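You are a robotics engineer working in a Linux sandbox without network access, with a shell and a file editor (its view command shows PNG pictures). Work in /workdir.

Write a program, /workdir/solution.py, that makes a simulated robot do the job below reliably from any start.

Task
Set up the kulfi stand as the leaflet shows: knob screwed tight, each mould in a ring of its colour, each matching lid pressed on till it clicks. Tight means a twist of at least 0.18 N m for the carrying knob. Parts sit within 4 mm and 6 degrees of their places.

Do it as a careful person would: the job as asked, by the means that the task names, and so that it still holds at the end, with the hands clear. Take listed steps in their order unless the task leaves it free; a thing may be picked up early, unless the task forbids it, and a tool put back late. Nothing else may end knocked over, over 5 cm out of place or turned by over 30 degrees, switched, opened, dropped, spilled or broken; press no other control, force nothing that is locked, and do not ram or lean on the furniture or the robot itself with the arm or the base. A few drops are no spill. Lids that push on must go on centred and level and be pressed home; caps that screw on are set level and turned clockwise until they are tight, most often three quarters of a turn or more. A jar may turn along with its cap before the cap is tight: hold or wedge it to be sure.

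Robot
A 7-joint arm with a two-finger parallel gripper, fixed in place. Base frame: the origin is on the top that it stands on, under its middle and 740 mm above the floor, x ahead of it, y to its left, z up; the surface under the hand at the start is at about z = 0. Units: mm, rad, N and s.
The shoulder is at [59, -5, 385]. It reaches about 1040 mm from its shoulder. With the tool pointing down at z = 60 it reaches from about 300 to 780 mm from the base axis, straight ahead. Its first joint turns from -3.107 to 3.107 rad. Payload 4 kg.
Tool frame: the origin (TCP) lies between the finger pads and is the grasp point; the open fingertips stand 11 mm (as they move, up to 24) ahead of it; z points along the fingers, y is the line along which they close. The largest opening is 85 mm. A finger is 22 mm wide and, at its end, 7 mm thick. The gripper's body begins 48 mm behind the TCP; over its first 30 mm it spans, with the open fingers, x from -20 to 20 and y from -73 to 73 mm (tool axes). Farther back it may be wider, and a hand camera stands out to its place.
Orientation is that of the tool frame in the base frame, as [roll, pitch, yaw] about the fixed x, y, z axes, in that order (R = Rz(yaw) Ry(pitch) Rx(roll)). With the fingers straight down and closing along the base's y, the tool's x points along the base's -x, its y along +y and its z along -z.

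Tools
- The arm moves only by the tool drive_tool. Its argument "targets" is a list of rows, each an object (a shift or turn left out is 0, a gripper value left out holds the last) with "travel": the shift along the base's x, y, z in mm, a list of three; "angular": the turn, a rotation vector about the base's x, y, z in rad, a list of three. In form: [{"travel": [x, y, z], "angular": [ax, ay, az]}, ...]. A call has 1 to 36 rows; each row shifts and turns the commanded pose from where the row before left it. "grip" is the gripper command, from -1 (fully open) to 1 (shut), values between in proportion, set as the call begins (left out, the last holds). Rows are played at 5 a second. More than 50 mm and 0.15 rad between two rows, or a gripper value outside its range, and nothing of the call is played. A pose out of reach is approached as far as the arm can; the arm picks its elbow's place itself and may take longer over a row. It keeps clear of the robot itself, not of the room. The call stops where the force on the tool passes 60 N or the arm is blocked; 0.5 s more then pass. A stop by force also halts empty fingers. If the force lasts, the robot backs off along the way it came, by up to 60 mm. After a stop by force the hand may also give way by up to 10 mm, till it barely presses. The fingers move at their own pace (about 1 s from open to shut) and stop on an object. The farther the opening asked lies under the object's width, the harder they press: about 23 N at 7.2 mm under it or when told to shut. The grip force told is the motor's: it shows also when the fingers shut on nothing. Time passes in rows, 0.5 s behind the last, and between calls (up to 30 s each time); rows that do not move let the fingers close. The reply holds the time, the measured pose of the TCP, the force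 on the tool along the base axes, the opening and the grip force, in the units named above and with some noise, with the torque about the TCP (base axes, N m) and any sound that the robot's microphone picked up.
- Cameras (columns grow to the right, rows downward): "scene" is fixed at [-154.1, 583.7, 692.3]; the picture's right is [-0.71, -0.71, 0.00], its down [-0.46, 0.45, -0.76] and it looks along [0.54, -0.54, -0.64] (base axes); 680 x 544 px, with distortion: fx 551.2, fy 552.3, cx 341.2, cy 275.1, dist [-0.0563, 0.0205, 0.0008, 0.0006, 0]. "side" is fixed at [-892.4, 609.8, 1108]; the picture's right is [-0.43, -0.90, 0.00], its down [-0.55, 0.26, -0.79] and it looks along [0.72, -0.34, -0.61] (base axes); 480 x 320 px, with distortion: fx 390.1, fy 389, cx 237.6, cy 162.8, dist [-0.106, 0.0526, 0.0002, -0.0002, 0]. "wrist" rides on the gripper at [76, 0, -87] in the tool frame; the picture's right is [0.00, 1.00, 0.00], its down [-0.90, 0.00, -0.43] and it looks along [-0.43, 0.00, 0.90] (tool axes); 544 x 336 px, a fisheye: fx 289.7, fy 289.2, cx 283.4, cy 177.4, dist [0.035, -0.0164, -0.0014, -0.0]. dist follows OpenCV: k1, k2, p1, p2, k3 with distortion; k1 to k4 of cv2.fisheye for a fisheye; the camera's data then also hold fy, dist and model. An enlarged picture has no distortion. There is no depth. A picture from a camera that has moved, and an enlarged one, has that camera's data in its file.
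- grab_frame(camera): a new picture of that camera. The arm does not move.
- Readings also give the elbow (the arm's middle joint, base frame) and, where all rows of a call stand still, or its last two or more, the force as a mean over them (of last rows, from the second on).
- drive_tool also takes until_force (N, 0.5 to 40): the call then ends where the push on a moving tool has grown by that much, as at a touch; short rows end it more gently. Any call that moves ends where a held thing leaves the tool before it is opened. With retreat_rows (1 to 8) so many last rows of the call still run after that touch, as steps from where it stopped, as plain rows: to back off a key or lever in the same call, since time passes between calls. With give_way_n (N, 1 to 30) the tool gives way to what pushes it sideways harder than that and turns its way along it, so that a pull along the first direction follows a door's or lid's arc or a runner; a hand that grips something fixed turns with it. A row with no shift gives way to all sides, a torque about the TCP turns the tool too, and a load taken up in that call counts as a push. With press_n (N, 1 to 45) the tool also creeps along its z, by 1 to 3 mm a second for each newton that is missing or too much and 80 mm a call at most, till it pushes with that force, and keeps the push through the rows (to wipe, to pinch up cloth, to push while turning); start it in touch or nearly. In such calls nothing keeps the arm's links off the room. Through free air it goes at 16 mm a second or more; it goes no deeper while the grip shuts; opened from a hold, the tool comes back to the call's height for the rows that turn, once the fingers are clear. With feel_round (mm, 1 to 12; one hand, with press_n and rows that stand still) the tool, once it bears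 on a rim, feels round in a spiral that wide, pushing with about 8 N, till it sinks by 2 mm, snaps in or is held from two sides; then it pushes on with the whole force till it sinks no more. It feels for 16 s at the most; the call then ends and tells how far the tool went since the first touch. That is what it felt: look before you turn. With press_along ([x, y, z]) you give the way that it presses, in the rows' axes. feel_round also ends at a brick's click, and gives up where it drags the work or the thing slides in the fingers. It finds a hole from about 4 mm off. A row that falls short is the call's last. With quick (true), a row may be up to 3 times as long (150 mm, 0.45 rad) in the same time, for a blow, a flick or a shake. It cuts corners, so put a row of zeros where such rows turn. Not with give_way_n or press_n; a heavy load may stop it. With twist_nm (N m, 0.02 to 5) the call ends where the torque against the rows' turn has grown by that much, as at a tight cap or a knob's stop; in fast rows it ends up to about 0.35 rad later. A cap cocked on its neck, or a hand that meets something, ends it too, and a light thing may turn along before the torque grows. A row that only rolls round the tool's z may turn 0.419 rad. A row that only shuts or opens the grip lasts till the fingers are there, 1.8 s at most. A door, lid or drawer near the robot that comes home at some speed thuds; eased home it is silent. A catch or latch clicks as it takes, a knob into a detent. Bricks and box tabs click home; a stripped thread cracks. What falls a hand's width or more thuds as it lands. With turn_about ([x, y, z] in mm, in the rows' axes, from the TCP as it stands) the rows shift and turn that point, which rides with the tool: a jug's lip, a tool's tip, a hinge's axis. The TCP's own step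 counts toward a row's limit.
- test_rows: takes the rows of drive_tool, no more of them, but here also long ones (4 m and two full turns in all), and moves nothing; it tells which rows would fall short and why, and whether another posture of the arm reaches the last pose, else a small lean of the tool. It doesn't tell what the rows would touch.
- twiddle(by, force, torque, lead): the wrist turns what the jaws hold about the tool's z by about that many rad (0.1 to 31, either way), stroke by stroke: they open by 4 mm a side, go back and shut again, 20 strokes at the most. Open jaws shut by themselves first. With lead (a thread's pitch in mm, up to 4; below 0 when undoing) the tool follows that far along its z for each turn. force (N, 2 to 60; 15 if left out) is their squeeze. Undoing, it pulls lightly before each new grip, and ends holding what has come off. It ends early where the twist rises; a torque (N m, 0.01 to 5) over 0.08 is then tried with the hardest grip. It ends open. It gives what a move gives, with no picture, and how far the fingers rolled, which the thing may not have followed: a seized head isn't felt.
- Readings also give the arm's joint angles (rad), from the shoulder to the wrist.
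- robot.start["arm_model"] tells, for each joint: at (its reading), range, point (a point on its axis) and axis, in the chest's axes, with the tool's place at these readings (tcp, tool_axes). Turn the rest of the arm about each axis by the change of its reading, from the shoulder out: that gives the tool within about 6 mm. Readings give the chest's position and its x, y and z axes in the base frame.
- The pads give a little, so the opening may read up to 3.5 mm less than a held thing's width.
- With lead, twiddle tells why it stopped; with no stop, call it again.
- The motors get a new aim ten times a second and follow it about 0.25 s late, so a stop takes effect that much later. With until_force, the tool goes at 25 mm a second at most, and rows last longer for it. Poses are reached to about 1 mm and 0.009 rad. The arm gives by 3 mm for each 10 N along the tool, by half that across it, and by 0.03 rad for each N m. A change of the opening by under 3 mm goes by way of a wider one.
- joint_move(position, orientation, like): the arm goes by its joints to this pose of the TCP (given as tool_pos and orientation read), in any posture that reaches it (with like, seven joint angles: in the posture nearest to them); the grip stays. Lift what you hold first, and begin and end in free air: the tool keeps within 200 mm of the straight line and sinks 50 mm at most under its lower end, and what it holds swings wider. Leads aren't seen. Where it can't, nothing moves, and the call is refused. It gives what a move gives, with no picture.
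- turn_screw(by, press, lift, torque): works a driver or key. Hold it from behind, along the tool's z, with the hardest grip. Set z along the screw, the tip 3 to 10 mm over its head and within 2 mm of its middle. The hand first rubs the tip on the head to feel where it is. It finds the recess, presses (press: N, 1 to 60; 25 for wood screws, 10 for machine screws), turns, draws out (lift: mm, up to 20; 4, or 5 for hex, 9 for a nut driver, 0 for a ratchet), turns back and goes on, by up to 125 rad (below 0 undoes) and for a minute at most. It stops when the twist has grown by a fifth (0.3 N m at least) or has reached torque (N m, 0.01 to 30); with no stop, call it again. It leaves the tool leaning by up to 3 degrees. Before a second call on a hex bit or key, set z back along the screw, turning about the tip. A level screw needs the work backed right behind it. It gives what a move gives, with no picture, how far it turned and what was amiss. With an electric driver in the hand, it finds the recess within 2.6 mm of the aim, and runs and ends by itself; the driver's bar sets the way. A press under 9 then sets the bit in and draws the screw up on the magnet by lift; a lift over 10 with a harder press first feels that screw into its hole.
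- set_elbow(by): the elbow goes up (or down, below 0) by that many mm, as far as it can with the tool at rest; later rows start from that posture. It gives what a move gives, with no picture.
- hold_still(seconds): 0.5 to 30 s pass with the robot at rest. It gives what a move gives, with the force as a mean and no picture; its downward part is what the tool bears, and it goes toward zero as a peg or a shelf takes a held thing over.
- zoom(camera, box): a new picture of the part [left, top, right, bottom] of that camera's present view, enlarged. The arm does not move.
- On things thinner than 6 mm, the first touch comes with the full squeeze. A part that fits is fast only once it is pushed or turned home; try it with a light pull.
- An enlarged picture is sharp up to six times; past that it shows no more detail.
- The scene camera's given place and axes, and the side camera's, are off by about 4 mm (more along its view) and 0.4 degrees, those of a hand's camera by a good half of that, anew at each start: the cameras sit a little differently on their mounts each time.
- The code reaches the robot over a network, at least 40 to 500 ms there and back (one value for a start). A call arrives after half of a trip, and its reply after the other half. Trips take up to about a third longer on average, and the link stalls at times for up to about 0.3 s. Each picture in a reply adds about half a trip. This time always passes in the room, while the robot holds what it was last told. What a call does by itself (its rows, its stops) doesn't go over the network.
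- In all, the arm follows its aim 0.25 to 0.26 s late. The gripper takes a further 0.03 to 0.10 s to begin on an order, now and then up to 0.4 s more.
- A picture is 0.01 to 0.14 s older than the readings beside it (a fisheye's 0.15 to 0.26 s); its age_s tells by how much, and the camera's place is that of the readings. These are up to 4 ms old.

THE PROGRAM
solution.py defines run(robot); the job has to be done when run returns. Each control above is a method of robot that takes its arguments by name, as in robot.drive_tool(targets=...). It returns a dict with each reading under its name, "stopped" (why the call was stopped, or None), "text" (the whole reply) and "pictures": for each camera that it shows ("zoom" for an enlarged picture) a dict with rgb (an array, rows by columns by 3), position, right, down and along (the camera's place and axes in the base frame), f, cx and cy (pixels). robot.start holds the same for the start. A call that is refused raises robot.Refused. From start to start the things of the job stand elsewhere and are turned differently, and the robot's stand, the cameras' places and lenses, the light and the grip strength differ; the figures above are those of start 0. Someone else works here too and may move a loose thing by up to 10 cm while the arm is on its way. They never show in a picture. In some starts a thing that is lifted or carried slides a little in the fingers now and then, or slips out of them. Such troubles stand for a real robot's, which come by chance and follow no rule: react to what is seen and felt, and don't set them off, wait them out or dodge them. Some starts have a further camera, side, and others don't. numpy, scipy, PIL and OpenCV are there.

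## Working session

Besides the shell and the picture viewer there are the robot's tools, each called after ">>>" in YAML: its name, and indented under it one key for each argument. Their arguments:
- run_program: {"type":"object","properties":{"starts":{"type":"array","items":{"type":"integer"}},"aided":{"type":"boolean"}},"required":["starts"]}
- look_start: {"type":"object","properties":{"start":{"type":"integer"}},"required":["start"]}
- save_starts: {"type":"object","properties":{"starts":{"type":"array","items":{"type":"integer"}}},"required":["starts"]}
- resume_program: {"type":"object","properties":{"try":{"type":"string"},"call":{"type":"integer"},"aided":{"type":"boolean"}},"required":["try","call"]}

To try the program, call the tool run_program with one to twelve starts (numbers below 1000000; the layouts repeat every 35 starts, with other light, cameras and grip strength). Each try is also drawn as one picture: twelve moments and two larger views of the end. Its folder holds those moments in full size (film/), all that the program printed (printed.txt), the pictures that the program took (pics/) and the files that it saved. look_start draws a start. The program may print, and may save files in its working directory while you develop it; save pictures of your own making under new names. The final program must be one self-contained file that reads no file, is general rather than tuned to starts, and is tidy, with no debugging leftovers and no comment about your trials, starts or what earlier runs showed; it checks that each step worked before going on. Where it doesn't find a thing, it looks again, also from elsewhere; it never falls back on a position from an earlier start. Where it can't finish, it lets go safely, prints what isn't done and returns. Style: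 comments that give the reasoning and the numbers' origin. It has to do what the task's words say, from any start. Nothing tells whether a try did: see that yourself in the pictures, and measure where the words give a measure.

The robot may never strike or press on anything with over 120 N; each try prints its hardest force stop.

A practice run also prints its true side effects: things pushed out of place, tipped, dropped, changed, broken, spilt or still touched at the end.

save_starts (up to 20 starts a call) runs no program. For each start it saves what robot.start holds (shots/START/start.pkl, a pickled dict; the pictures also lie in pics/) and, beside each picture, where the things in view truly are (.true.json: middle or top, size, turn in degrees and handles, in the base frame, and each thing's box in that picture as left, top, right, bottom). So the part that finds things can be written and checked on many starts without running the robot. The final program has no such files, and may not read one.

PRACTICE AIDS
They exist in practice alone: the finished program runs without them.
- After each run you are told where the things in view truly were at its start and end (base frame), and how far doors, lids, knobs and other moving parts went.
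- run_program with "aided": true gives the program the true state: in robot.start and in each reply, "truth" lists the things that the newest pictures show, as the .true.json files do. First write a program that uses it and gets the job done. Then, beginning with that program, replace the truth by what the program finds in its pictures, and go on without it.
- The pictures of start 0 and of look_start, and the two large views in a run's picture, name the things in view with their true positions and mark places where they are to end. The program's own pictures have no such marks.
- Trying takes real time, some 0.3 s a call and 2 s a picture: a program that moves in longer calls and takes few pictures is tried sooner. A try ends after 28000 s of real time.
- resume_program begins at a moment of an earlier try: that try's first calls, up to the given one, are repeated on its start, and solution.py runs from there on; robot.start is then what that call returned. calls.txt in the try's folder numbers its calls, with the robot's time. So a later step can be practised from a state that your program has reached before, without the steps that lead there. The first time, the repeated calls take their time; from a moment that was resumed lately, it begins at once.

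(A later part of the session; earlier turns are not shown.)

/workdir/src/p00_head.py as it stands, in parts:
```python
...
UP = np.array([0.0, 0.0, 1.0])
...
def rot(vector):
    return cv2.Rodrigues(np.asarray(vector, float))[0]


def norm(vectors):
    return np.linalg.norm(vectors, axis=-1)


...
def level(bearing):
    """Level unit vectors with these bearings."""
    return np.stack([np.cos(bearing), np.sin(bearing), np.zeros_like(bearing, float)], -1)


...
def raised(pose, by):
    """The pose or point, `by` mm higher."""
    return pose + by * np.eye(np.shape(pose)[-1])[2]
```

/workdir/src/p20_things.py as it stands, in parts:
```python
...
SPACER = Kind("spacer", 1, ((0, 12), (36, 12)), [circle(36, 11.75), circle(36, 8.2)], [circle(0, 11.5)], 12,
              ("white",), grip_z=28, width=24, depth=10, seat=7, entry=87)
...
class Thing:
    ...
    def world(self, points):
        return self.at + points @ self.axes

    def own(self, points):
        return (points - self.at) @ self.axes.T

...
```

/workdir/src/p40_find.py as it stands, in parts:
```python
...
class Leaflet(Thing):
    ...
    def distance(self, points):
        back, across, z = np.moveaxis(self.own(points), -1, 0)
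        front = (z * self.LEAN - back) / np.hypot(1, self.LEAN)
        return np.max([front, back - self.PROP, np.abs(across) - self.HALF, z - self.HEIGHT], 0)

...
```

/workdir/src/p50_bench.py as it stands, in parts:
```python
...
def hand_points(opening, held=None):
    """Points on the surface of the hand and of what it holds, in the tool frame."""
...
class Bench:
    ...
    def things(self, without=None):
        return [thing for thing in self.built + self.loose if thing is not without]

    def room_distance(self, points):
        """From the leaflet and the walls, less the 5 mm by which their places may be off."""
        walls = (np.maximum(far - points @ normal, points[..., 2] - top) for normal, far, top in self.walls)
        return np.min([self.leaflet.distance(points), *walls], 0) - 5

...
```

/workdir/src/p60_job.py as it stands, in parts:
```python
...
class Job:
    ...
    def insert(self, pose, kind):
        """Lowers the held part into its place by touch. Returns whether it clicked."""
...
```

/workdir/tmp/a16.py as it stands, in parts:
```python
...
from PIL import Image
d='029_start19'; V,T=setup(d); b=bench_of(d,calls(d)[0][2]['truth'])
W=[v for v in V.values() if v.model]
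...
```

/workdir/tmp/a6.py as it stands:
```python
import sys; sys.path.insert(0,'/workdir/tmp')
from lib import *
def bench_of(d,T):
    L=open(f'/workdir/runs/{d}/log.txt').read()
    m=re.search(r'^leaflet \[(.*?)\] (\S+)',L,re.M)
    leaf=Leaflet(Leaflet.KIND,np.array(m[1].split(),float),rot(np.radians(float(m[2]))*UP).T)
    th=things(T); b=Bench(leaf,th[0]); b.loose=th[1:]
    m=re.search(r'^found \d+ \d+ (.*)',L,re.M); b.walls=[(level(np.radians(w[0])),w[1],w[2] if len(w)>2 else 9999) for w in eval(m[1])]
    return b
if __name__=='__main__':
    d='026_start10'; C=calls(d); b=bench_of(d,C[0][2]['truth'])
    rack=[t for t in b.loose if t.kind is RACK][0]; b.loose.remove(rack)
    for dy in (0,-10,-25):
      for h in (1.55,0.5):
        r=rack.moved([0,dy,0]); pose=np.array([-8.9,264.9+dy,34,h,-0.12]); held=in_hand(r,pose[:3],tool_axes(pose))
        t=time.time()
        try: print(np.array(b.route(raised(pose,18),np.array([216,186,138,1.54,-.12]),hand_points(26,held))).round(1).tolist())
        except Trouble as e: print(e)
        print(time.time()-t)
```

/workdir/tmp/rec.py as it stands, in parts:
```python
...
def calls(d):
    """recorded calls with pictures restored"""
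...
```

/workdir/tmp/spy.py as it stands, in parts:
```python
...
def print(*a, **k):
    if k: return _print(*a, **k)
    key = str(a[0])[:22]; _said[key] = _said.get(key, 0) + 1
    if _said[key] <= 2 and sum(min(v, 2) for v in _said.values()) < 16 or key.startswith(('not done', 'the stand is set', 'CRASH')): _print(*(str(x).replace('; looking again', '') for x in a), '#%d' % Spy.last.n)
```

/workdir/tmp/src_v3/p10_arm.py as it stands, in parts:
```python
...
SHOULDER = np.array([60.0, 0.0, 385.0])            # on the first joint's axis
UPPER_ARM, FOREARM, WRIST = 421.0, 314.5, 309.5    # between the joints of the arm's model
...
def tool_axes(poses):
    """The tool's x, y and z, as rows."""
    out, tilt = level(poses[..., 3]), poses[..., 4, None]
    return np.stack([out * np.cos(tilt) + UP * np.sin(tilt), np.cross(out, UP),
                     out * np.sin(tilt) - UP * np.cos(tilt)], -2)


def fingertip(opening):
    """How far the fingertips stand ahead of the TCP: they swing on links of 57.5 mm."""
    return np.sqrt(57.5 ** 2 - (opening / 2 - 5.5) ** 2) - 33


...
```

View /workdir/tmp/v.png

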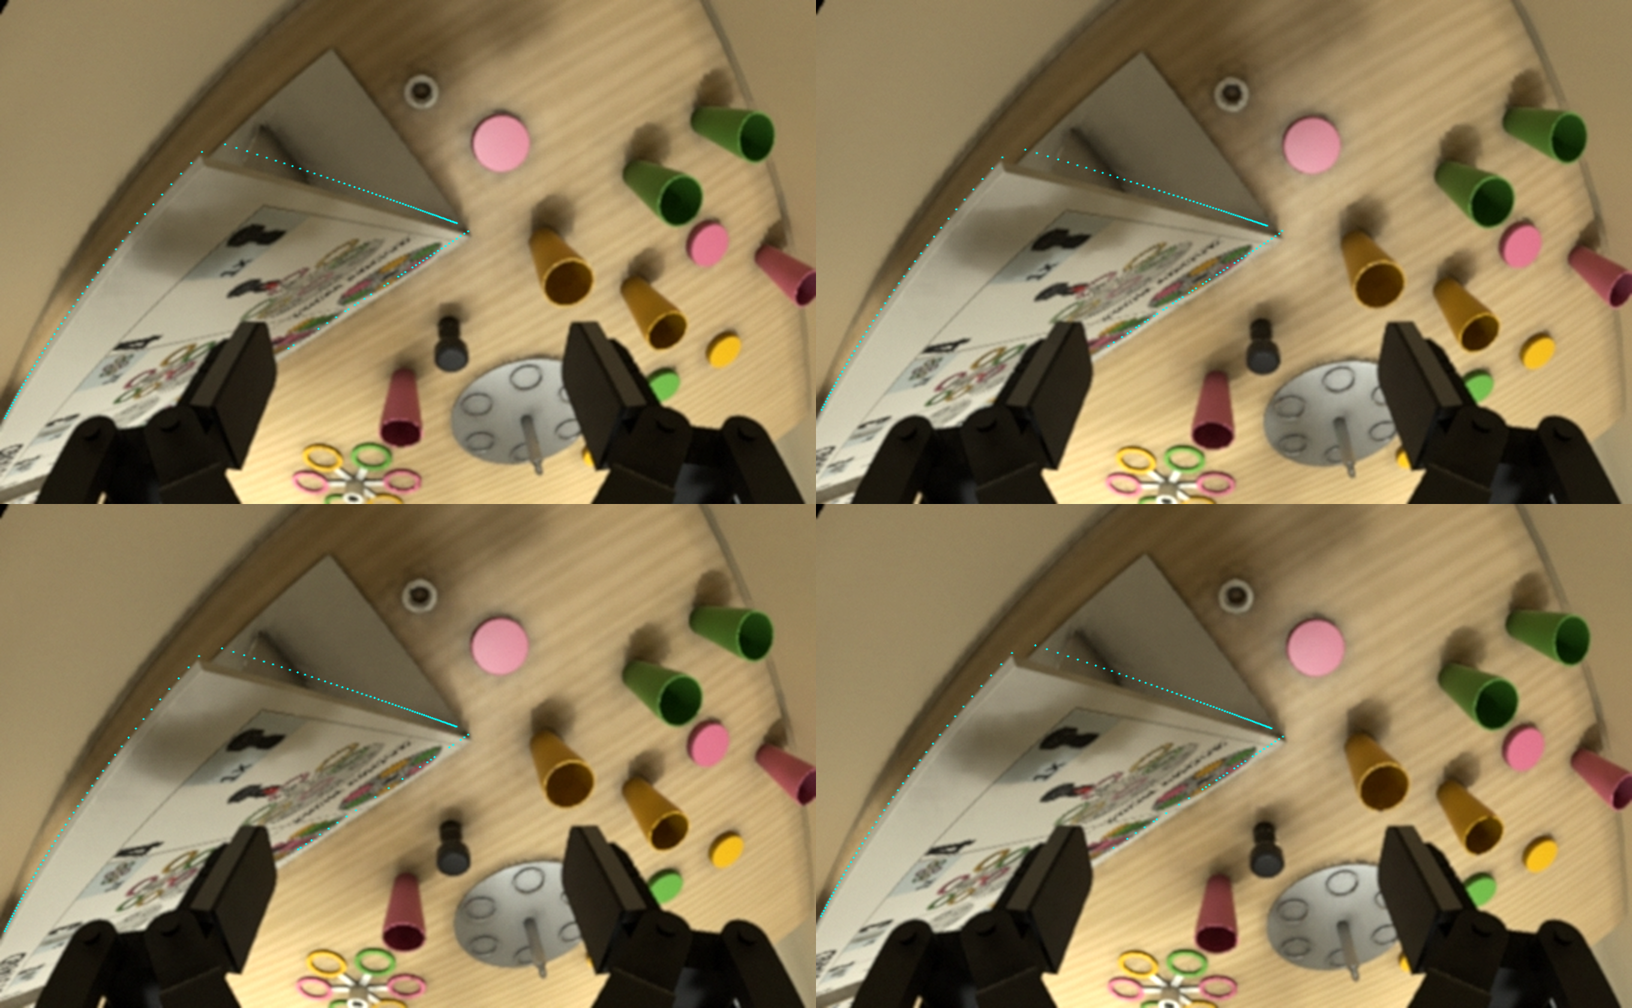

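```bash
cd /workdir && cat > tmp/a15.py <<'E'
import sys,os; sys.path.insert(0,'/workdir/tmp')
from a6 import *
d='029_start19'; C=calls(d); b=bench_of(d,C[0][2]['truth'])
sp=[t for t in b.loose if t.kind is SPACER][0]; print(b.leaflet.own(sp.at))
def gap(tcp,A,P):
    W=tcp+P@A
    return min(b.room_distance(W).min(), min(t.distance(W).min() for t in b.things(sp)), W[:,2].min()+5)
def span(tcp,A): return norm(tcp-WRIST*A[2]-SHOULDER)
for op in (42,60,85):
  P=hand_points(op)
  for side in (-1,1):
   for dx in (0,-5,5):
    best=[]
    for h in np.radians(np.arange(-180,180,7.5)):
        for t in np.arange(-.72,1.1,.12):
            A=tool_axes(np.array([0,0,0,h,t])); tcp=sp.world(UP*28)+(10-fingertip(24))*A[2]+side*((op-24)/2-4)*A[1]+dx*A[0]
            if span(tcp,A)<721: best.append((round(min(gap(raised(tcp,z),A,P) for z in (0,25,70)),1),round(np.degrees(h)),round(t,2),round(span(tcp,A))))
    best.sort(reverse=True); print(op,side,dx,[tuple(map(float,x)) for x in best[:4]])
E
python3 tmp/a15.py
```

```text
[ 119.17 -244.06    0.  ]
42 -1 0 [(-8.2, -105.0, -0.72, 699.0), (-9.9, 75.0, 1.08, 706.0), (-10.6, -105.0, -0.6, 699.0), (-11.6, 82.0, 0.72, 716.0)]
42 -1 -5 [(-8.6, 75.0, 1.08, 707.0), (-9.2, 82.0, 0.72, 717.0), (-10.1, -105.0, -0.72, 699.0), (-10.5, 75.0, 0.96, 698.0)]
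42 -1 5 [(-6.2, -105.0, -0.72, 699.0), (-8.5, -105.0, -0.6, 699.0), (-11.1, 75.0, 1.08, 705.0), (-11.9, -112.0, -0.72, 671.0)]
42 1 0 [(-1.3, 75.0, 1.08, 716.0), (-3.5, 75.0, 0.96, 707.0), (-5.8, 75.0, 0.84, 701.0), (-6.6, 68.0, 1.08, 680.0)]
42 1 -5 [(-2.0, 75.0, 0.96, 708.0), (-2.1, 75.0, 1.08, 717.0), (-4.0, 75.0, 0.84, 702.0), (-5.6, 68.0, 1.08, 681.0)]
42 1 5 [(-2.5, 75.0, 1.08, 714.0), (-5.0, 75.0, 0.96, 706.0), (-7.5, 75.0, 0.84, 701.0), (-7.5, 68.0, 1.08, 679.0)]
60 -1 0 [(-7.0, -105.0, -0.72, 707.0), (-9.6, -105.0, -0.6, 708.0), (-11.0, -112.0, -0.72, 680.0), (-12.2, -105.0, -0.48, 711.0)]
60 -1 -5 [(-9.0, -105.0, -0.72, 707.0), (-11.7, -105.0, -0.6, 708.0), (-12.5, -112.0, -0.72, 680.0), (-14.5, -105.0, -0.48, 712.0)]
60 -1 5 [(-5.0, -105.0, -0.72, 708.0), (-7.5, -105.0, -0.6, 708.0), (-9.5, -112.0, -0.72, 680.0), (-9.9, -105.0, -0.48, 710.0)]
60 1 0 [(-2.1, 75.0, 0.96, 716.0), (-4.5, 75.0, 0.84, 710.0), (-5.4, 68.0, 1.08, 688.0), (-7.0, 75.0, 0.72, 707.0)]
60 1 -5 [(-0.6, 75.0, 0.96, 717.0), (-2.7, 75.0, 0.84, 711.0), (-4.4, 68.0, 1.08, 689.0), (-5.0, 75.0, 0.72, 708.0)]
60 1 5 [(-3.6, 75.0, 0.96, 715.0), (-6.2, 75.0, 0.84, 710.0), (-6.3, 68.0, 1.08, 687.0), (-8.3, 68.0, 0.96, 682.0)]
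85 -1 0 [(-4.3, -105.0, -0.72, 720.0), (-7.2, -105.0, -0.6, 720.0), (-8.9, -112.0, -0.72, 692.0), (-11.2, -112.0, -0.6, 696.0)]
85 -1 -5 [(-6.2, -105.0, -0.72, 720.0), (-9.4, -105.0, -0.6, 720.0), (-10.4, -112.0, -0.72, 692.0), (-12.9, -112.0, -0.6, 697.0)]
85 -1 5 [(-2.3, -105.0, -0.72, 720.0), (-5.1, -105.0, -0.6, 720.0), (-7.3, -112.0, -0.72, 692.0), (-9.5, -112.0, -0.6, 695.0)]
85 1 0 [(-2.5, 68.0, 1.08, 700.0), (-4.3, 75.0, 0.72, 720.0), (-4.5, 68.0, 0.96, 694.0), (-6.6, 68.0, 0.84, 691.0)]
85 1 -5 [(-1.6, 68.0, 1.08, 701.0), (-2.3, 75.0, 0.72, 720.0), (-3.3, 68.0, 0.96, 695.0), (-5.1, 75.0, 0.6, 720.0)]
85 1 5 [(-3.5, 68.0, 1.08, 699.0), (-5.7, 68.0, 0.96, 694.0), (-6.2, 75.0, 0.72, 720.0), (-8.0, 68.0, 0.84, 691.0)]
```

```bash
cd /workdir && cat > tmp/a15.py <<'E'
import sys,os; sys.path.insert(0,'/workdir/tmp')
from a6 import *
d='029_start19'; C=calls(d); b=bench_of(d,C[0][2]['truth'])
sp=[t for t in b.loose if t.kind is SPACER][0]; print(b.leaflet.own(sp.at))
def gap(tcp,A,P):
    W=tcp+P@A
    return min(b.room_distance(W).min(), min(t.distance(W).min() for t in b.things(sp)), W[:,2].min()+5)
def span(tcp,A): return norm(tcp-WRIST*A[2]-SHOULDER)
for op in (42,):
  P=hand_points(op)
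  for r in (-.6,-.45,-.3,.3,.45,.6):
   for dx in (0,5):
    best=[]
    for h in np.radians(np.arange(-180,180,7.5)):
        for t in np.arange(-.72,1.1,.12):
            A=tool_axes(np.array([0,0,0,h,t]))@rot(r*level(h)).T; tcp=sp.world(UP*28)+(10-fingertip(24))*A[2]+dx*A[0]
            if span(tcp,A)<721: best.append((round(min(gap(raised(tcp,z),A,P) for z in (0,25,70)),1),round(np.degrees(h)),round(t,2),round(span(tcp,A))))
    best.sort(reverse=True); print(op,r,dx,[tuple(map(float,x)) for x in best[:4]])
E
python3 tmp/a15.py
```

```text
[ 119.17 -244.06    0.  ]
42 -0.6 0 [(1.5, 128.0, 0.48, 714.0), (1.4, 135.0, 0.36, 707.0), (1.0, 158.0, 0.12, 708.0), (-0.8, 158.0, 0.0, 671.0)]
42 -0.6 5 [(3.1, 128.0, 0.48, 709.0), (1.2, 150.0, 0.24, 717.0), (0.7, 158.0, 0.12, 704.0), (0.6, 120.0, 0.6, 714.0)]
42 -0.45 0 [(0.9, 98.0, 0.84, 706.0), (-2.9, 90.0, 0.96, 698.0), (-3.6, 105.0, 0.72, 711.0), (-5.2, 165.0, 0.0, 699.0)]
42 -0.45 5 [(-2.8, 98.0, 0.84, 702.0), (-3.1, 105.0, 0.72, 707.0), (-5.4, 158.0, 0.12, 713.0), (-6.2, 90.0, 0.96, 694.0)]
42 -0.3 0 [(-1.4, 90.0, 0.96, 719.0), (-5.0, 90.0, 0.84, 699.0), (-5.3, 82.0, 1.08, 706.0), (-5.8, 98.0, 0.72, 709.0)]
42 -0.3 5 [(-4.3, 90.0, 0.96, 717.0), (-6.4, -120.0, -0.72, 707.0), (-7.3, -120.0, -0.6, 720.0), (-7.8, 82.0, 1.08, 703.0)]
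42 0.3 0 [(3.8, -68.0, -0.48, 718.0), (1.5, -75.0, -0.6, 716.0), (-1.7, -82.0, -0.72, 709.0), (-2.5, 68.0, 1.08, 720.0)]
42 0.3 5 [(5.5, -75.0, -0.6, 719.0), (2.1, -60.0, -0.36, 718.0), (1.6, -75.0, -0.48, 699.0), (-1.2, -82.0, -0.72, 712.0)]
42 0.45 0 [(6.4, -68.0, -0.6, 713.0), (6.2, -60.0, -0.48, 711.0), (1.7, -53.0, -0.36, 705.0), (0.5, -38.0, -0.24, 715.0)]
42 0.45 5 [(7.6, -60.0, -0.48, 715.0), (6.4, -53.0, -0.36, 709.0), (5.2, -38.0, -0.24, 719.0), (3.8, -68.0, -0.6, 716.0)]
42 0.6 0 [(4.8, -45.0, -0.36, 707.0), (3.7, -22.0, -0.12, 708.0), (2.7, -38.0, -0.24, 697.0), (2.0, -53.0, -0.36, 680.0)]
42 0.6 5 [(8.1, -22.0, -0.12, 713.0), (6.7, -38.0, -0.24, 701.0), (3.4, -15.0, 0.0, 699.0), (3.4, -45.0, -0.36, 711.0)]
```

>>> run_program:
  starts: [24,25,26,28,29,30,31,33,2,3,12,23]
  aided: true

```text
start 24: the program ran to its end; ended at 697 s after 365 calls; force stops 0; side effects: none; picture: runs/030_start24/film.png
truly, at the start (base frame, mm): kulfi stand middle [453.0, -59.0, 44.0], turned -44.0 degrees; spacer tube middle [537.0, 127.0, 18.0], turned -41.0 degrees; ring rack middle [268.0, 78.0, 15.0], turned -17.0 degrees; kulfi mould middle [577.0, -138.0, 40.0], turned 56.0 degrees; kulfi mould middle [557.0, 36.0, 40.0], turned -10.0 degrees; kulfi mould middle [668.0, -47.0, 40.0], turned 156.0 degrees; kulfi mould middle [624.0, -215.0, 40.0], turned 136.0 degrees; kulfi mould middle [806.0, -30.0, 40.0], turned 151.0 degrees; kulfi mould middle [854.0, -115.0, 40.0], turned 116.0 degrees; carrying knob middle [502.0, 158.0, 29.0], turned -37.0 degrees; mould lid middle [758.0, -139.0, 7.0], turned 130.0 degrees; mould lid middle [581.0, -269.0, 7.0], turned 168.0 degrees; mould lid middle [382.0, -215.0, 7.0], turned -143.0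 degrees; mould lid middle [443.0, -373.0, 7.0], turned -84.0 degrees; mould lid middle [508.0, -214.0, 7.0], turned 53.0 degrees; mould lid middle [655.0, -307.0, 7.0], turned 111.0 degrees
truly, at the end (base frame, mm): kulfi stand middle [452.0, -58.0, 44.0], turned -43.0 degrees; spacer tube middle [451.0, -58.0, 25.0], turned -41.0 degrees; ring rack middle [452.0, -58.0, 58.0], turned -44.0 degrees; kulfi mould middle [407.0, -15.0, 47.0], turned 113.0 degrees; kulfi mould middle [510.0, -41.0, 47.0], turned -27.0 degrees; kulfi mould middle [438.0, -119.0, 47.0], turned 159.0 degrees; kulfi mould middle [496.0, -100.0, 47.0], turned 174.0 degrees; kulfi mould middle [391.0, -75.0, 47.0], turned 178.0 degrees; kulfi mould middle [466.0, 1.0, 47.0], turned 49.0 degrees; carrying knob middle [452.0, -58.0, 101.0], turned -51.0 degrees; mould lid middle [496.0, -100.0, 84.0], turned -141.0 degrees; mould lid middle [391.0, -75.0, 84.0], turned 122.0 degrees; mould lid middle [438.0, -119.0, 84.0], turned -119.0 degrees; mould lid middle [407.0, -15.0, 84.0], turned -148.0 degrees; mould lid middle [510.0, -41.0, 84.0], turned -174.0 degrees; mould lid middle [466.0, 1.0, 84.0], turned 86.0 degrees
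the stand is set up #365

start 25: the program ran to its end; ended at 758 s after 411 calls; force stops 0; side effects: none; picture: runs/030_start25/film.png
truly, at the start (base frame, mm): kulfi stand middle [432.0, -85.0, 44.0], turned -45.0 degrees; spacer tube middle [666.0, -99.0, 18.0], turned -110.0 degrees; ring rack middle [308.0, 142.0, 15.0], turned -41.0 degrees; kulfi mould middle [442.0, -301.0, 40.0], turned 45.0 degrees; kulfi mould middle [584.0, -174.0, 40.0], turned -111.0 degrees; kulfi mould middle [558.0, -303.0, 40.0], turned -148.0 degrees; kulfi mould middle [645.0, -212.0, 40.0], turned 139.0 degrees; kulfi mould middle [718.0, -47.0, 40.0], turned -121.0 degrees; kulfi mould middle [549.0, -10.0, 40.0], turned 72.0 degrees; carrying knob middle [508.0, 75.0, 29.0], turned 172.0 degrees; mould lid middle [332.0, -264.0, 7.0], turned 152.0 degrees; mould lid middle [295.0, -157.0, 7.0], turned -11.0 degrees; mould lid middle [727.0, -240.0, 7.0], turned -37.0 degrees; mould lid middle [507.0, -220.0, 7.0], turned 113.0 degrees; mould lid middle [812.0, -68.0, 7.0], turned 39.0 degrees; mould lid middle [667.0, -311.0, 7.0], turned 35.0 degrees
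truly, at the end (base frame, mm): kulfi stand middle [422.0, -82.0, 44.0], turned -46.0 degrees; spacer tube middle [423.0, -81.0, 25.0], turned -161.0 degrees; ring rack middle [422.0, -81.0, 58.0], turned -166.0 degrees; kulfi mould middle [481.0, -67.0, 47.0], turned -38.0 degrees; kulfi mould middle [405.0, -140.0, 47.0], turned -118.0 degrees; kulfi mould middle [464.0, -125.0, 47.0], turned 149.0 degrees; kulfi mould middle [361.0, -96.0, 47.0], turned 142.0 degrees; kulfi mould middle [439.0, -21.0, 47.0], turned -147.0 degrees; kulfi mould middle [378.0, -37.0, 47.0], turned 106.0 degrees; carrying knob middle [422.0, -81.0, 101.0], turned 157.0 degrees; mould lid middle [361.0, -96.0, 84.0], turned 126.0 degrees; mould lid middle [405.0, -140.0, 84.0], turned 178.0 degrees; mould lid middle [464.0, -125.0, 84.0], turned 160.0 degrees; mould lid middle [481.0, -67.0, 84.0], turned -124.0 degrees; mould lid middle [439.0, -21.0, 84.0], turned -50.0 degrees; mould lid middle [378.0, -37.0, 84.0], turned 50.0 degrees
stopped in row 7: the held thing left the tool; the commanded pose is now the measured one #54
the rack was dropped #55
the yellow mould is not to be seen in its place #284
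the stand is set up #411

start 26: the program ran to its end; ended at 710 s after 374 calls; force stops 0; side effects: none; picture: runs/030_start26/film.png
truly, at the start (base frame, mm): kulfi stand middle [500.0, -90.0, 44.0], turned -50.0 degrees; spacer tube middle [656.0, 6.0, 18.0], turned -131.0 degrees; ring rack middle [408.0, 158.0, 15.0], turned -21.0 degrees; kulfi mould middle [628.0, -289.0, 40.0], turned -97.0 degrees; kulfi mould middle [767.0, -44.0, 40.0], turned 61.0 degrees; kulfi mould middle [758.0, -158.0, 40.0], turned -23.0 degrees; kulfi mould middle [529.0, -397.0, 40.0], turned 59.0 degrees; kulfi mould middle [903.0, -91.0, 40.0], turned -153.0 degrees; kulfi mould middle [671.0, -140.0, 40.0], turned 44.0 degrees; carrying knob middle [691.0, -76.0, 29.0], turned 94.0 degrees; mould lid middle [574.0, -240.0, 7.0], turned -56.0 degrees; mould lid middle [742.0, -277.0, 7.0], turned 120.0 degrees; mould lid middle [648.0, -391.0, 7.0], turned 166.0 degrees; mould lid middle [353.0, -218.0, 7.0], turned -112.0 degrees; mould lid middle [423.0, -321.0, 7.0], turned -66.0 degrees; mould lid middle [866.0, -167.0, 7.0], turned -150.0 degrees
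truly, at the end (base frame, mm): kulfi stand middle [501.0, -91.0, 44.0], turned -51.0 degrees; spacer tube middle [500.0, -90.0, 25.0], turned -130.0 degrees; ring rack middle [501.0, -90.0, 58.0], turned -51.0 degrees; kulfi mould middle [462.0, -41.0, 47.0], turned -98.0 degrees; kulfi mould middle [562.0, -81.0, 47.0], turned 4.0 degrees; kulfi mould middle [523.0, -32.0, 47.0], turned -102.0 degrees; kulfi mould middle [540.0, -138.0, 47.0], turned 54.0 degrees; kulfi mould middle [441.0, -100.0, 47.0], turned -135.0 degrees; kulfi mould middle [479.0, -149.0, 47.0], turned 43.0 degrees; carrying knob middle [501.0, -90.0, 101.0], turned 77.0 degrees; mould lid middle [462.0, -41.0, 84.0], turned 16.0 degrees; mould lid middle [441.0, -100.0, 84.0], turned 45.0 degrees; mould lid middle [479.0, -149.0, 84.0], turned -53.0 degrees; mould lid middle [540.0, -138.0, 84.0], turned -115.0 degrees; mould lid middle [562.0, -81.0, 84.0], turned -153.0 degrees; mould lid middle [523.0, -32.0, 84.0], turned 93.0 degrees
the stand is set up #374

start 28: the program ran to its end; ended at 1651 s after 715 calls; force stops 0; side effects: none; picture: runs/030_start28/film.png
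truly, at the start (base frame, mm): kulfi stand middle [404.0, -47.0, 44.0], turned -45.0 degrees; spacer tube middle [464.0, 81.0, 18.0], turned 54.0 degrees; ring rack middle [303.0, 157.0, 15.0], turned -22.0 degrees; kulfi mould middle [460.0, -209.0, 40.0], turned 30.0 degrees; kulfi mould middle [826.0, -63.0, 40.0], turned -121.0 degrees; kulfi mould middle [651.0, 71.0, 40.0], turned 163.0 degrees; kulfi mould middle [581.0, -213.0, 40.0], turned -71.0 degrees; kulfi mould middle [663.0, -136.0, 40.0], turned 164.0 degrees; kulfi mould middle [706.0, -60.0, 40.0], turned -112.0 degrees; carrying knob middle [519.0, -129.0, 29.0], turned -44.0 degrees; mould lid middle [232.0, -40.0, 7.0], turned 136.0 degrees; mould lid middle [431.0, -291.0, 7.0], turned -164.0 degrees; mould lid middle [609.0, -302.0, 7.0], turned -118.0 degrees; mould lid middle [258.0, -194.0, 7.0], turned -119.0 degrees; mould lid middle [576.0, -23.0, 7.0], turned 83.0 degrees; mould lid middle [743.0, -174.0, 7.0], turned 60.0 degrees
truly, at the end (base frame, mm): kulfi stand middle [406.0, -48.0, 44.0], turned -49.0 degrees; spacer tube middle [405.0, -48.0, 25.0], turned 52.0 degrees; ring rack middle [406.0, -48.0, 58.0], turned 72.0 degrees; kulfi mould middle [425.0, 11.0, 47.0], turned -2.0 degrees; kulfi mould middle [365.0, -2.0, 47.0], turned -163.0 degrees; kulfi mould middle [345.0, -61.0, 47.0], turned 92.0 degrees; kulfi mould middle [387.0, -107.0, 47.0], turned -71.0 degrees; kulfi mould middle [447.0, -95.0, 50.0], turned 162.0 degrees; kulfi mould middle [467.0, -35.0, 47.0], turned -90.0 degrees; carrying knob middle [406.0, -48.0, 101.0], turned 41.0 degrees; mould lid middle [387.0, -107.0, 84.0], turned 130.0 degrees; mould lid middle [397.0, -280.0, 7.0], turned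 40.0 degrees; mould lid middle [467.0, -35.0, 84.0], turned 130.0 degrees; mould lid middle [425.0, 11.0, 84.0], turned 169.0 degrees; mould lid middle [366.0, -2.0, 84.0], turned -96.0 degrees; mould lid middle [345.0, -61.0, 84.0], turned 11.0 degrees
the rack is not between the fingers #54
the rack is not where it was #59
the rack is not to be made out in the hand #83
the rack is not to be made out in the hand #86
the green lid did not go home #374
the yellow lid does not click #408
stopped in row 8: the held thing left the tool; the commanded pose is now the measured one #452
the pink lid was dropped #453
the pink lid is not near [ 716. -166.] #466
the yellow lid is not near [599. -56.] #522
the yellow lid is not near [740.  11.] #537
there is no room to grip the yellow lid #566
there is no room to grip the yellow lid #596
not done: lid #715

start 29: the program ran to its end; ended at 761 s after 389 calls; force stops 0; side effects: none; picture: runs/030_start29/film.png
truly, at the start (base frame, mm): kulfi stand middle [375.0, -71.0, 44.0], turned -45.0 degrees; spacer tube middle [323.0, -222.0, 18.0], turned 151.0 degrees; ring rack middle [209.0, 116.0, 15.0], turned -29.0 degrees; kulfi mould middle [565.0, -224.0, 40.0], turned 36.0 degrees; kulfi mould middle [610.0, -8.0, 40.0], turned -174.0 degrees; kulfi mould middle [543.0, 50.0, 40.0], turned -47.0 degrees; kulfi mould middle [507.0, -159.0, 40.0], turned 32.0 degrees; kulfi mould middle [609.0, -267.0, 40.0], turned 134.0 degrees; kulfi mould middle [364.0, 193.0, 40.0], turned -173.0 degrees; carrying knob middle [462.0, 17.0, 29.0], turned -117.0 degrees; mould lid middle [243.0, -264.0, 7.0], turned 106.0 degrees; mould lid middle [499.0, -276.0, 7.0], turned 178.0 degrees; mould lid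 middle [712.0, 24.0, 7.0], turned -36.0 degrees; mould lid middle [451.0, -213.0, 7.0], turned 51.0 degrees; mould lid middle [558.0, -58.0, 7.0], turned 36.0 degrees; mould lid middle [654.0, -92.0, 7.0], turned -80.0 degrees
truly, at the end (base frame, mm): kulfi stand middle [294.0, -34.0, 44.0], turned -43.0 degrees; spacer tube middle [294.0, -33.0, 25.0], turned -116.0 degrees; ring rack middle [294.0, -34.0, 58.0], turned -43.0 degrees; kulfi mould middle [249.0, 9.0, 47.0], turned -89.0 degrees; kulfi mould middle [353.0, -16.0, 47.0], turned 167.0 degrees; kulfi mould middle [280.0, -95.0, 47.0], turned 82.0 degrees; kulfi mould middle [339.0, -75.0, 47.0], turned 60.0 degrees; kulfi mould middle [234.0, -52.0, 47.0], turned 31.0 degrees; kulfi mould middle [307.0, 27.0, 47.0], turned -169.0 degrees; carrying knob middle [294.0, -34.0, 101.0], turned -134.0 degrees; mould lid middle [339.0, -75.0, 84.0], turned 138.0 degrees; mould lid middle [234.0, -52.0, 84.0], turned 111.0 degrees; mould lid middle [280.0, -95.0, 84.0], turned -1.0 degrees; mould lid middle [249.0, 9.0, 84.0], turned -68.0 degrees; mould lid middle [353.0, -16.0, 84.0], turned 85.0 degrees; mould lid middle [307.0, 27.0, 84.0], turned 18.0 degrees
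there is no clear way #344
the stand is set up #389

start 30: the program ran to its end; ended at 720 s after 415 calls; force stops 0; side effects: none; picture: runs/030_start30/film.png
truly, at the start (base frame, mm): kulfi stand middle [503.0, -82.0, 44.0], turned -44.0 degrees; spacer tube middle [352.0, -150.0, 18.0], turned 5.0 degrees; ring rack middle [314.0, 81.0, 15.0], turned -18.0 degrees; kulfi mould middle [569.0, -221.0, 40.0], turned -38.0 degrees; kulfi mould middle [663.0, -307.0, 40.0], turned 140.0 degrees; kulfi mould middle [584.0, 91.0, 40.0], turned -53.0 degrees; kulfi mould middle [498.0, -391.0, 40.0], turned 16.0 degrees; kulfi mould middle [844.0, -170.0, 40.0], turned 156.0 degrees; kulfi mould middle [669.0, -41.0, 40.0], turned -25.0 degrees; carrying knob middle [462.0, 192.0, 29.0], turned -23.0 degrees; mould lid middle [728.0, -225.0, 7.0], turned 154.0 degrees; mould lid middle [418.0, -312.0, 7.0], turned -29.0 degrees; mould lid middle [756.0, -113.0, 7.0], turned -101.0 degrees; mould lid middle [383.0, -237.0, 7.0], turned 160.0 degrees; mould lid middle [670.0, -164.0, 7.0], turned 168.0 degrees; mould lid middle [787.0, -271.0, 7.0], turned 114.0 degrees
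truly, at the end (base frame, mm): kulfi stand middle [502.0, -82.0, 44.0], turned -44.0 degrees; spacer tube middle [501.0, -82.0, 25.0], turned 6.0 degrees; ring rack middle [502.0, -82.0, 58.0], turned -45.0 degrees; kulfi mould middle [545.0, -125.0, 47.0], turned 0.0 degrees; kulfi mould middle [441.0, -99.0, 47.0], turned -103.0 degrees; kulfi mould middle [486.0, -142.0, 47.0], turned -104.0 degrees; kulfi mould middle [458.0, -39.0, 47.0], turned -28.0 degrees; kulfi mould middle [561.0, -67.0, 47.0], turned -137.0 degrees; kulfi mould middle [516.0, -23.0, 47.0], turned -24.0 degrees; carrying knob middle [502.0, -82.0, 101.0], turned -40.0 degrees; mould lid middle [545.0, -125.0, 84.0], turned 11.0 degrees; mould lid middle [441.0, -99.0, 84.0], turned -78.0 degrees; mould lid middle [486.0, -142.0, 84.0], turned -65.0 degrees; mould lid middle [458.0, -39.0, 84.0], turned -161.0 degrees; mould lid middle [561.0, -67.0, 84.0], turned -58.0 degrees; mould lid middle [517.0, -23.0, 84.0], turned 64.0 degrees
stopped in row 7: the held thing left the tool; the commanded pose is now the measured one #255
the yellow mould was dropped #256
the green lid is not between the fingers #320
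the stand is set up #415

start 31: the program ran to its end; ended at 902 s after 421 calls; force stops 0; side effects: none; picture: runs/030_start31/film.png
truly, at the start (base frame, mm): kulfi stand middle [467.0, -50.0, 44.0], turned -45.0 degrees; spacer tube middle [723.0, -69.0, 18.0], turned -74.0 degrees; ring rack middle [235.0, 68.0, 15.0], turned -42.0 degrees; kulfi mould middle [898.0, -116.0, 40.0], turned -172.0 degrees; kulfi mould middle [643.0, -8.0, 40.0], turned 10.0 degrees; kulfi mould middle [671.0, -120.0, 40.0], turned 42.0 degrees; kulfi mould middle [575.0, -130.0, 40.0], turned -11.0 degrees; kulfi mould middle [644.0, -209.0, 40.0], turned -78.0 degrees; kulfi mould middle [881.0, -35.0, 40.0], turned 29.0 degrees; carrying knob middle [485.0, 116.0, 29.0], turned 104.0 degrees; mould lid middle [390.0, -277.0, 7.0], turned 19.0 degrees; mould lid middle [481.0, -251.0, 7.0], turned 10.0 degrees; mould lid middle [664.0, -338.0, 7.0], turned 80.0 degrees; mould lid middle [377.0, -379.0, 7.0], turned -122.0 degrees; mould lid middle [318.0, -120.0, 7.0], turned -124.0 degrees; mould lid middle [773.0, -174.0, 7.0], turned -103.0 degrees
truly, at the end (base frame, mm): kulfi stand middle [467.0, -51.0, 44.0], turned -45.0 degrees; spacer tube middle [467.0, -51.0, 25.0], turned -76.0 degrees; ring rack middle [466.0, -50.0, 58.0], turned -46.0 degrees; kulfi mould middle [423.0, -6.0, 47.0], turned 165.0 degrees; kulfi mould middle [405.0, -67.0, 47.0], turned -46.0 degrees; kulfi mould middle [482.0, 9.0, 47.0], turned 38.0 degrees; kulfi mould middle [511.0, -95.0, 47.0], turned -9.0 degrees; kulfi mould middle [526.0, -36.0, 47.0], turned -77.0 degrees; kulfi mould middle [449.0, -110.0, 47.0], turned 100.0 degrees; carrying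 knob middle [466.0, -50.0, 101.0], turned 85.0 degrees; mould lid middle [511.0, -95.0, 84.0], turned 100.0 degrees; mould lid middle [526.0, -36.0, 84.0], turned 13.0 degrees; mould lid middle [449.0, -110.0, 84.0], turned -125.0 degrees; mould lid middle [423.0, -6.0, 84.0], turned -66.0 degrees; mould lid middle [405.0, -67.0, 84.0], turned 175.0 degrees; mould lid middle [482.0, 9.0, 84.0], turned -156.0 degrees
the pink lid is not between the fingers #385
the pink lid is not where it was #390
the stand is set up #421

start 33: the program ran to its end; ended at 732 s after 370 calls; force stops 0; side effects: none; picture: runs/030_start33/film.png
truly, at the start (base frame, mm): kulfi stand middle [432.0, -85.0, 44.0], turned -45.0 degrees; spacer tube middle [421.0, 163.0, 18.0], turned 172.0 degrees; ring rack middle [262.0, 106.0, 15.0], turned -25.0 degrees; kulfi mould middle [319.0, -249.0, 40.0], turned -150.0 degrees; kulfi mould middle [424.0, -276.0, 40.0], turned -34.0 degrees; kulfi mould middle [707.0, -218.0, 40.0], turned -31.0 degrees; kulfi mould middle [507.0, -248.0, 40.0], turned -42.0 degrees; kulfi mould middle [605.0, -56.0, 40.0], turned 125.0 degrees; kulfi mould middle [757.0, -160.0, 40.0], turned 62.0 degrees; carrying knob middle [638.0, -147.0, 29.0], turned -169.0 degrees; mould lid middle [562.0, -179.0, 7.0], turned 76.0 degrees; mould lid middle [480.0, -350.0, 7.0], turned -26.0 degrees; mould lid middle [671.0, -333.0, 7.0], turned 31.0 degrees; mould lid middle [601.0, -291.0, 7.0], turned -11.0 degrees; mould lid middle [779.0, 56.0, 7.0], turned 89.0 degrees; mould lid middle [551.0, -410.0, 7.0], turned -110.0 degrees
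truly, at the end (base frame, mm): kulfi stand middle [431.0, -88.0, 44.0], turned -44.0 degrees; spacer tube middle [431.0, -88.0, 25.0], turned 172.0 degrees; ring rack middle [430.0, -88.0, 58.0], turned -45.0 degrees; kulfi mould middle [386.0, -43.0, 47.0], turned -90.0 degrees; kulfi mould middle [371.0, -104.0, 47.0], turned -37.0 degrees; kulfi mould middle [415.0, -146.0, 47.0], turned -19.0 degrees; kulfi mould middle [474.0, -130.0, 47.0], turned -1.0 degrees; kulfi mould middle [490.0, -71.0, 47.0], turned 75.0 degrees; kulfi mould middle [446.0, -27.0, 47.0], turned 118.0 degrees; carrying knob middle [430.0, -87.0, 101.0], turned 172.0 degrees; mould lid middle [386.0, -43.0, 84.0], turned -70.0 degrees; mould lid middle [371.0, -104.0, 84.0], turned 40.0 degrees; mould lid middle [446.0, -27.0, 84.0], turned -20.0 degrees; mould lid middle [474.0, -131.0, 84.0], turned -16.0 degrees; mould lid middle [490.0, -71.0, 84.0], turned -165.0 degrees; mould lid middle [415.0, -146.0, 84.0], turned 49.0 degrees
the stand is set up #370

start 2: the program ran to its end; ended at 675 s after 374 calls; force stops 0; side effects: none; picture: runs/030_start2/film.png
truly, at the start (base frame, mm): kulfi stand middle [420.0, -58.0, 44.0], turned -138.0 degrees; spacer tube middle [489.0, 126.0, 18.0], turned 98.0 degrees; ring rack middle [226.0, 110.0, 15.0], turned -48.0 degrees; kulfi mould middle [685.0, -168.0, 40.0], turned -152.0 degrees; kulfi mould middle [574.0, -25.0, 40.0], turned -178.0 degrees; kulfi mould middle [623.0, 45.0, 40.0], turned 15.0 degrees; kulfi mould middle [413.0, -229.0, 40.0], turned -45.0 degrees; kulfi mould middle [849.0, -10.0, 40.0], turned -104.0 degrees; kulfi mould middle [796.0, 68.0, 40.0], turned -113.0 degrees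; carrying knob middle [321.0, 276.0, 29.0], turned -94.0 degrees; mould lid middle [448.0, -313.0, 7.0], turned 178.0 degrees; mould lid middle [744.0, -100.0, 7.0], turned -9.0 degrees; mould lid middle [653.0, -239.0, 7.0], turned 175.0 degrees; mould lid middle [589.0, -287.0, 7.0], turned -71.0 degrees; mould lid middle [493.0, -192.0, 7.0], turned -22.0 degrees; mould lid middle [602.0, -150.0, 7.0], turned -44.0 degrees
truly, at the end (base frame, mm): kulfi stand middle [420.0, -58.0, 44.0], turned -138.0 degrees; spacer tube middle [421.0, -58.0, 25.0], turned 96.0 degrees; ring rack middle [421.0, -57.0, 58.0], turned -18.0 degrees; kulfi mould middle [479.0, -76.0, 47.0], turned 70.0 degrees; kulfi mould middle [467.0, -15.0, 47.0], turned 153.0 degrees; kulfi mould middle [434.0, -117.0, 47.0], turned 10.0 degrees; kulfi mould middle [361.0, -38.0, 47.0], turned 9.0 degrees; kulfi mould middle [375.0, -98.0, 47.0], turned -48.0 degrees; kulfi mould middle [407.0, 2.0, 47.0], turned -118.0 degrees; carrying knob middle [421.0, -58.0, 101.0], turned -118.0 degrees; mould lid middle [361.0, -38.0, 84.0], turned -120.0 degrees; mould lid middle [375.0, -98.0, 84.0], turned -38.0 degrees; mould lid middle [407.0, 2.0, 84.0], turned -176.0 degrees; mould lid middle [479.0, -76.0, 84.0], turned 179.0 degrees; mould lid middle [467.0, -15.0, 84.0], turned -61.0 degrees; mould lid middle [434.0, -117.0, 84.0], turned 15.0 degrees
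the stand is set up #374

start 3: the program ran to its end; ended at 579 s after 339 calls; force stops 0; side effects: none; picture: runs/030_start3/film.png
truly, at the start (base frame, mm): kulfi stand middle [332.0, -115.0, 44.0], turned 139.0 degrees; spacer tube middle [709.0, 76.0, 18.0], turned 162.0 degrees; ring rack middle [347.0, 187.0, 15.0], turned -18.0 degrees; kulfi mould middle [337.0, -305.0, 40.0], turned 13.0 degrees; kulfi mould middle [518.0, -38.0, 40.0], turned 159.0 degrees; kulfi mould middle [607.0, -22.0, 40.0], turned -63.0 degrees; kulfi mould middle [565.0, -176.0, 40.0], turned 150.0 degrees; kulfi mould middle [703.0, -58.0, 40.0], turned -108.0 degrees; kulfi mould middle [654.0, -191.0, 40.0], turned -134.0 degrees; carrying knob middle [475.0, 54.0, 29.0], turned -128.0 degrees; mould lid middle [557.0, 90.0, 7.0], turned -158.0 degrees; mould lid middle [434.0, -239.0, 7.0], turned -166.0 degrees; mould lid middle [605.0, -242.0, 7.0], turned 46.0 degrees; mould lid middle [408.0, 24.0, 7.0], turned -40.0 degrees; mould lid middle [735.0, -160.0, 7.0], turned -31.0 degrees; mould lid middle [507.0, -278.0, 7.0], turned -130.0 degrees
truly, at the end (base frame, mm): kulfi stand middle [332.0, -115.0, 44.0], turned 139.0 degrees; spacer tube middle [332.0, -115.0, 25.0], turned 162.0 degrees; ring rack middle [332.0, -115.0, 58.0], turned -41.0 degrees; kulfi mould middle [378.0, -157.0, 47.0], turned 34.0 degrees; kulfi mould middle [392.0, -95.0, 47.0], turned 101.0 degrees; kulfi mould middle [319.0, -175.0, 47.0], turned 2.0 degrees; kulfi mould middle [285.0, -73.0, 47.0], turned 84.0 degrees; kulfi mould middle [273.0, -134.0, 47.0], turned -165.0 degrees; kulfi mould middle [344.0, -54.0, 47.0], turned -105.0 degrees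; carrying knob middle [332.0, -115.0, 101.0], turned -144.0 degrees; mould lid middle [285.0, -73.0, 84.0], turned -65.0 degrees; mould lid middle [392.0, -95.0, 84.0], turned 97.0 degrees; mould lid middle [344.0, -54.0, 84.0], turned 104.0 degrees; mould lid middle [378.0, -157.0, 84.0], turned -3.0 degrees; mould lid middle [273.0, -134.0, 84.0], turned 122.0 degrees; mould lid middle [319.0, -175.0, 84.0], turned -124.0 degrees
the stand is set up #339

start 12: the program ran to its end; ended at 658 s after 380 calls; force stops 0; side effects: none; picture: runs/030_start12/film.png
truly, at the start (base frame, mm): kulfi stand middle [465.0, 295.0, 44.0], turned 0.0 degrees; spacer tube middle [482.0, 418.0, 18.0], turned -56.0 degrees; ring rack middle [239.0, 261.0, 15.0], turned 32.0 degrees; kulfi mould middle [477.0, 476.0, 40.0], turned -158.0 degrees; kulfi mould middle [604.0, 346.0, 40.0], turned -15.0 degrees; kulfi mould middle [678.0, 576.0, 40.0], turned 93.0 degrees; kulfi mould middle [718.0, 310.0, 40.0], turned -85.0 degrees; kulfi mould middle [776.0, 385.0, 40.0], turned 135.0 degrees; kulfi mould middle [622.0, 454.0, 40.0], turned -115.0 degrees; carrying knob middle [202.0, 407.0, 29.0], turned -15.0 degrees; mould lid middle [442.0, 120.0, 7.0], turned -155.0 degrees; mould lid middle [792.0, 281.0, 7.0], turned -161.0 degrees; mould lid middle [569.0, 61.0, 7.0], turned 146.0 degrees; mould lid middle [742.0, 130.0, 7.0], turned -68.0 degrees; mould lid middle [620.0, 191.0, 7.0], turned -14.0 degrees; mould lid middle [647.0, 269.0, 7.0], turned 24.0 degrees
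truly, at the end (base frame, mm): kulfi stand middle [464.0, 290.0, 44.0], turned 1.0 degrees; spacer tube middle [464.0, 290.0, 25.0], turned -66.0 degrees; ring rack middle [463.0, 290.0, 58.0], turned 60.0 degrees; kulfi mould middle [433.0, 235.0, 47.0], turned 149.0 degrees; kulfi mould middle [433.0, 344.0, 47.0], turned -14.0 degrees; kulfi mould middle [401.0, 290.0, 47.0], turned -23.0 degrees; kulfi mould middle [494.0, 343.0, 47.0], turned 168.0 degrees; kulfi mould middle [496.0, 236.0, 47.0], turned -156.0 degrees; kulfi mould middle [526.0, 291.0, 47.0], turned -127.0 degrees; carrying knob middle [464.0, 290.0, 101.0], turned -27.0 degrees; mould lid middle [494.0, 343.0, 84.0], turned 120.0 degrees; mould lid middle [433.0, 344.0, 84.0], turned -139.0 degrees; mould lid middle [526.0, 291.0, 84.0], turned -151.0 degrees; mould lid middle [433.0, 235.0, 84.0], turned -152.0 degrees; mould lid middle [496.0, 236.0, 84.0], turned -48.0 degrees; mould lid middle [401.0, 290.0, 84.0], turned 145.0 degrees
the stand is set up #380

start 23: the program ran to its end; ended at 726 s after 367 calls; force stops 0; side effects: none; picture: runs/030_start23/film.png
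truly, at the start (base frame, mm): kulfi stand middle [296.0, -244.0, 44.0], turned -55.0 degrees; spacer tube middle [767.0, -25.0, 18.0], turned -116.0 degrees; ring rack middle [298.0, 87.0, 15.0], turned -13.0 degrees; kulfi mould middle [676.0, -250.0, 40.0], turned -109.0 degrees; kulfi mould middle [725.0, -171.0, 40.0], turned 95.0 degrees; kulfi mould middle [399.0, -76.0, 40.0], turned -127.0 degrees; kulfi mould middle [674.0, -65.0, 40.0], turned 99.0 degrees; kulfi mould middle [551.0, -149.0, 40.0], turned -154.0 degrees; kulfi mould middle [508.0, -60.0, 40.0], turned 101.0 degrees; carrying knob middle [448.0, -174.0, 29.0], turned -17.0 degrees; mould lid middle [433.0, -507.0, 7.0], turned -146.0 degrees; mould lid middle [474.0, -278.0, 7.0], turned -120.0 degrees; mould lid middle [418.0, -374.0, 7.0], turned -123.0 degrees; mould lid middle [512.0, -406.0, 7.0], turned -49.0 degrees; mould lid middle [463.0, 19.0, 7.0], turned 158.0 degrees; mould lid middle [577.0, -223.0, 7.0], turned 53.0 degrees
truly, at the end (base frame, mm): kulfi stand middle [296.0, -244.0, 44.0], turned -55.0 degrees; ring rack middle [295.0, -244.0, 58.0], turned 4.0 degrees; kulfi mould middle [357.0, -240.0, 47.0], turned -105.0 degrees; kulfi mould middle [322.0, -187.0, 47.0], turned 126.0 degrees; kulfi mould middle [260.0, -193.0, 47.0], turned -71.0 degrees; kulfi mould middle [234.0, -249.0, 47.0], turned 72.0 degrees; kulfi mould middle [270.0, -299.0, 47.0], turned -146.0 degrees; kulfi mould middle [330.0, -294.0, 47.0], turned 159.0 degrees; carrying knob middle [296.0, -244.0, 101.0], turned -38.0 degrees; mould lid middle [357.0, -240.0, 84.0], turned 50.0 degrees; mould lid middle [322.0, -187.0, 84.0], turned -143.0 degrees; mould lid middle [330.0, -294.0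, 84.0], turned -27.0 degrees; mould lid middle [234.0, -249.0, 84.0], turned -115.0 degrees; mould lid middle [270.0, -299.0, 84.0], turned -146.0 degrees; mould lid middle [260.0, -193.0, 84.0], turned 86.0 degrees
the stand is set up #367
```

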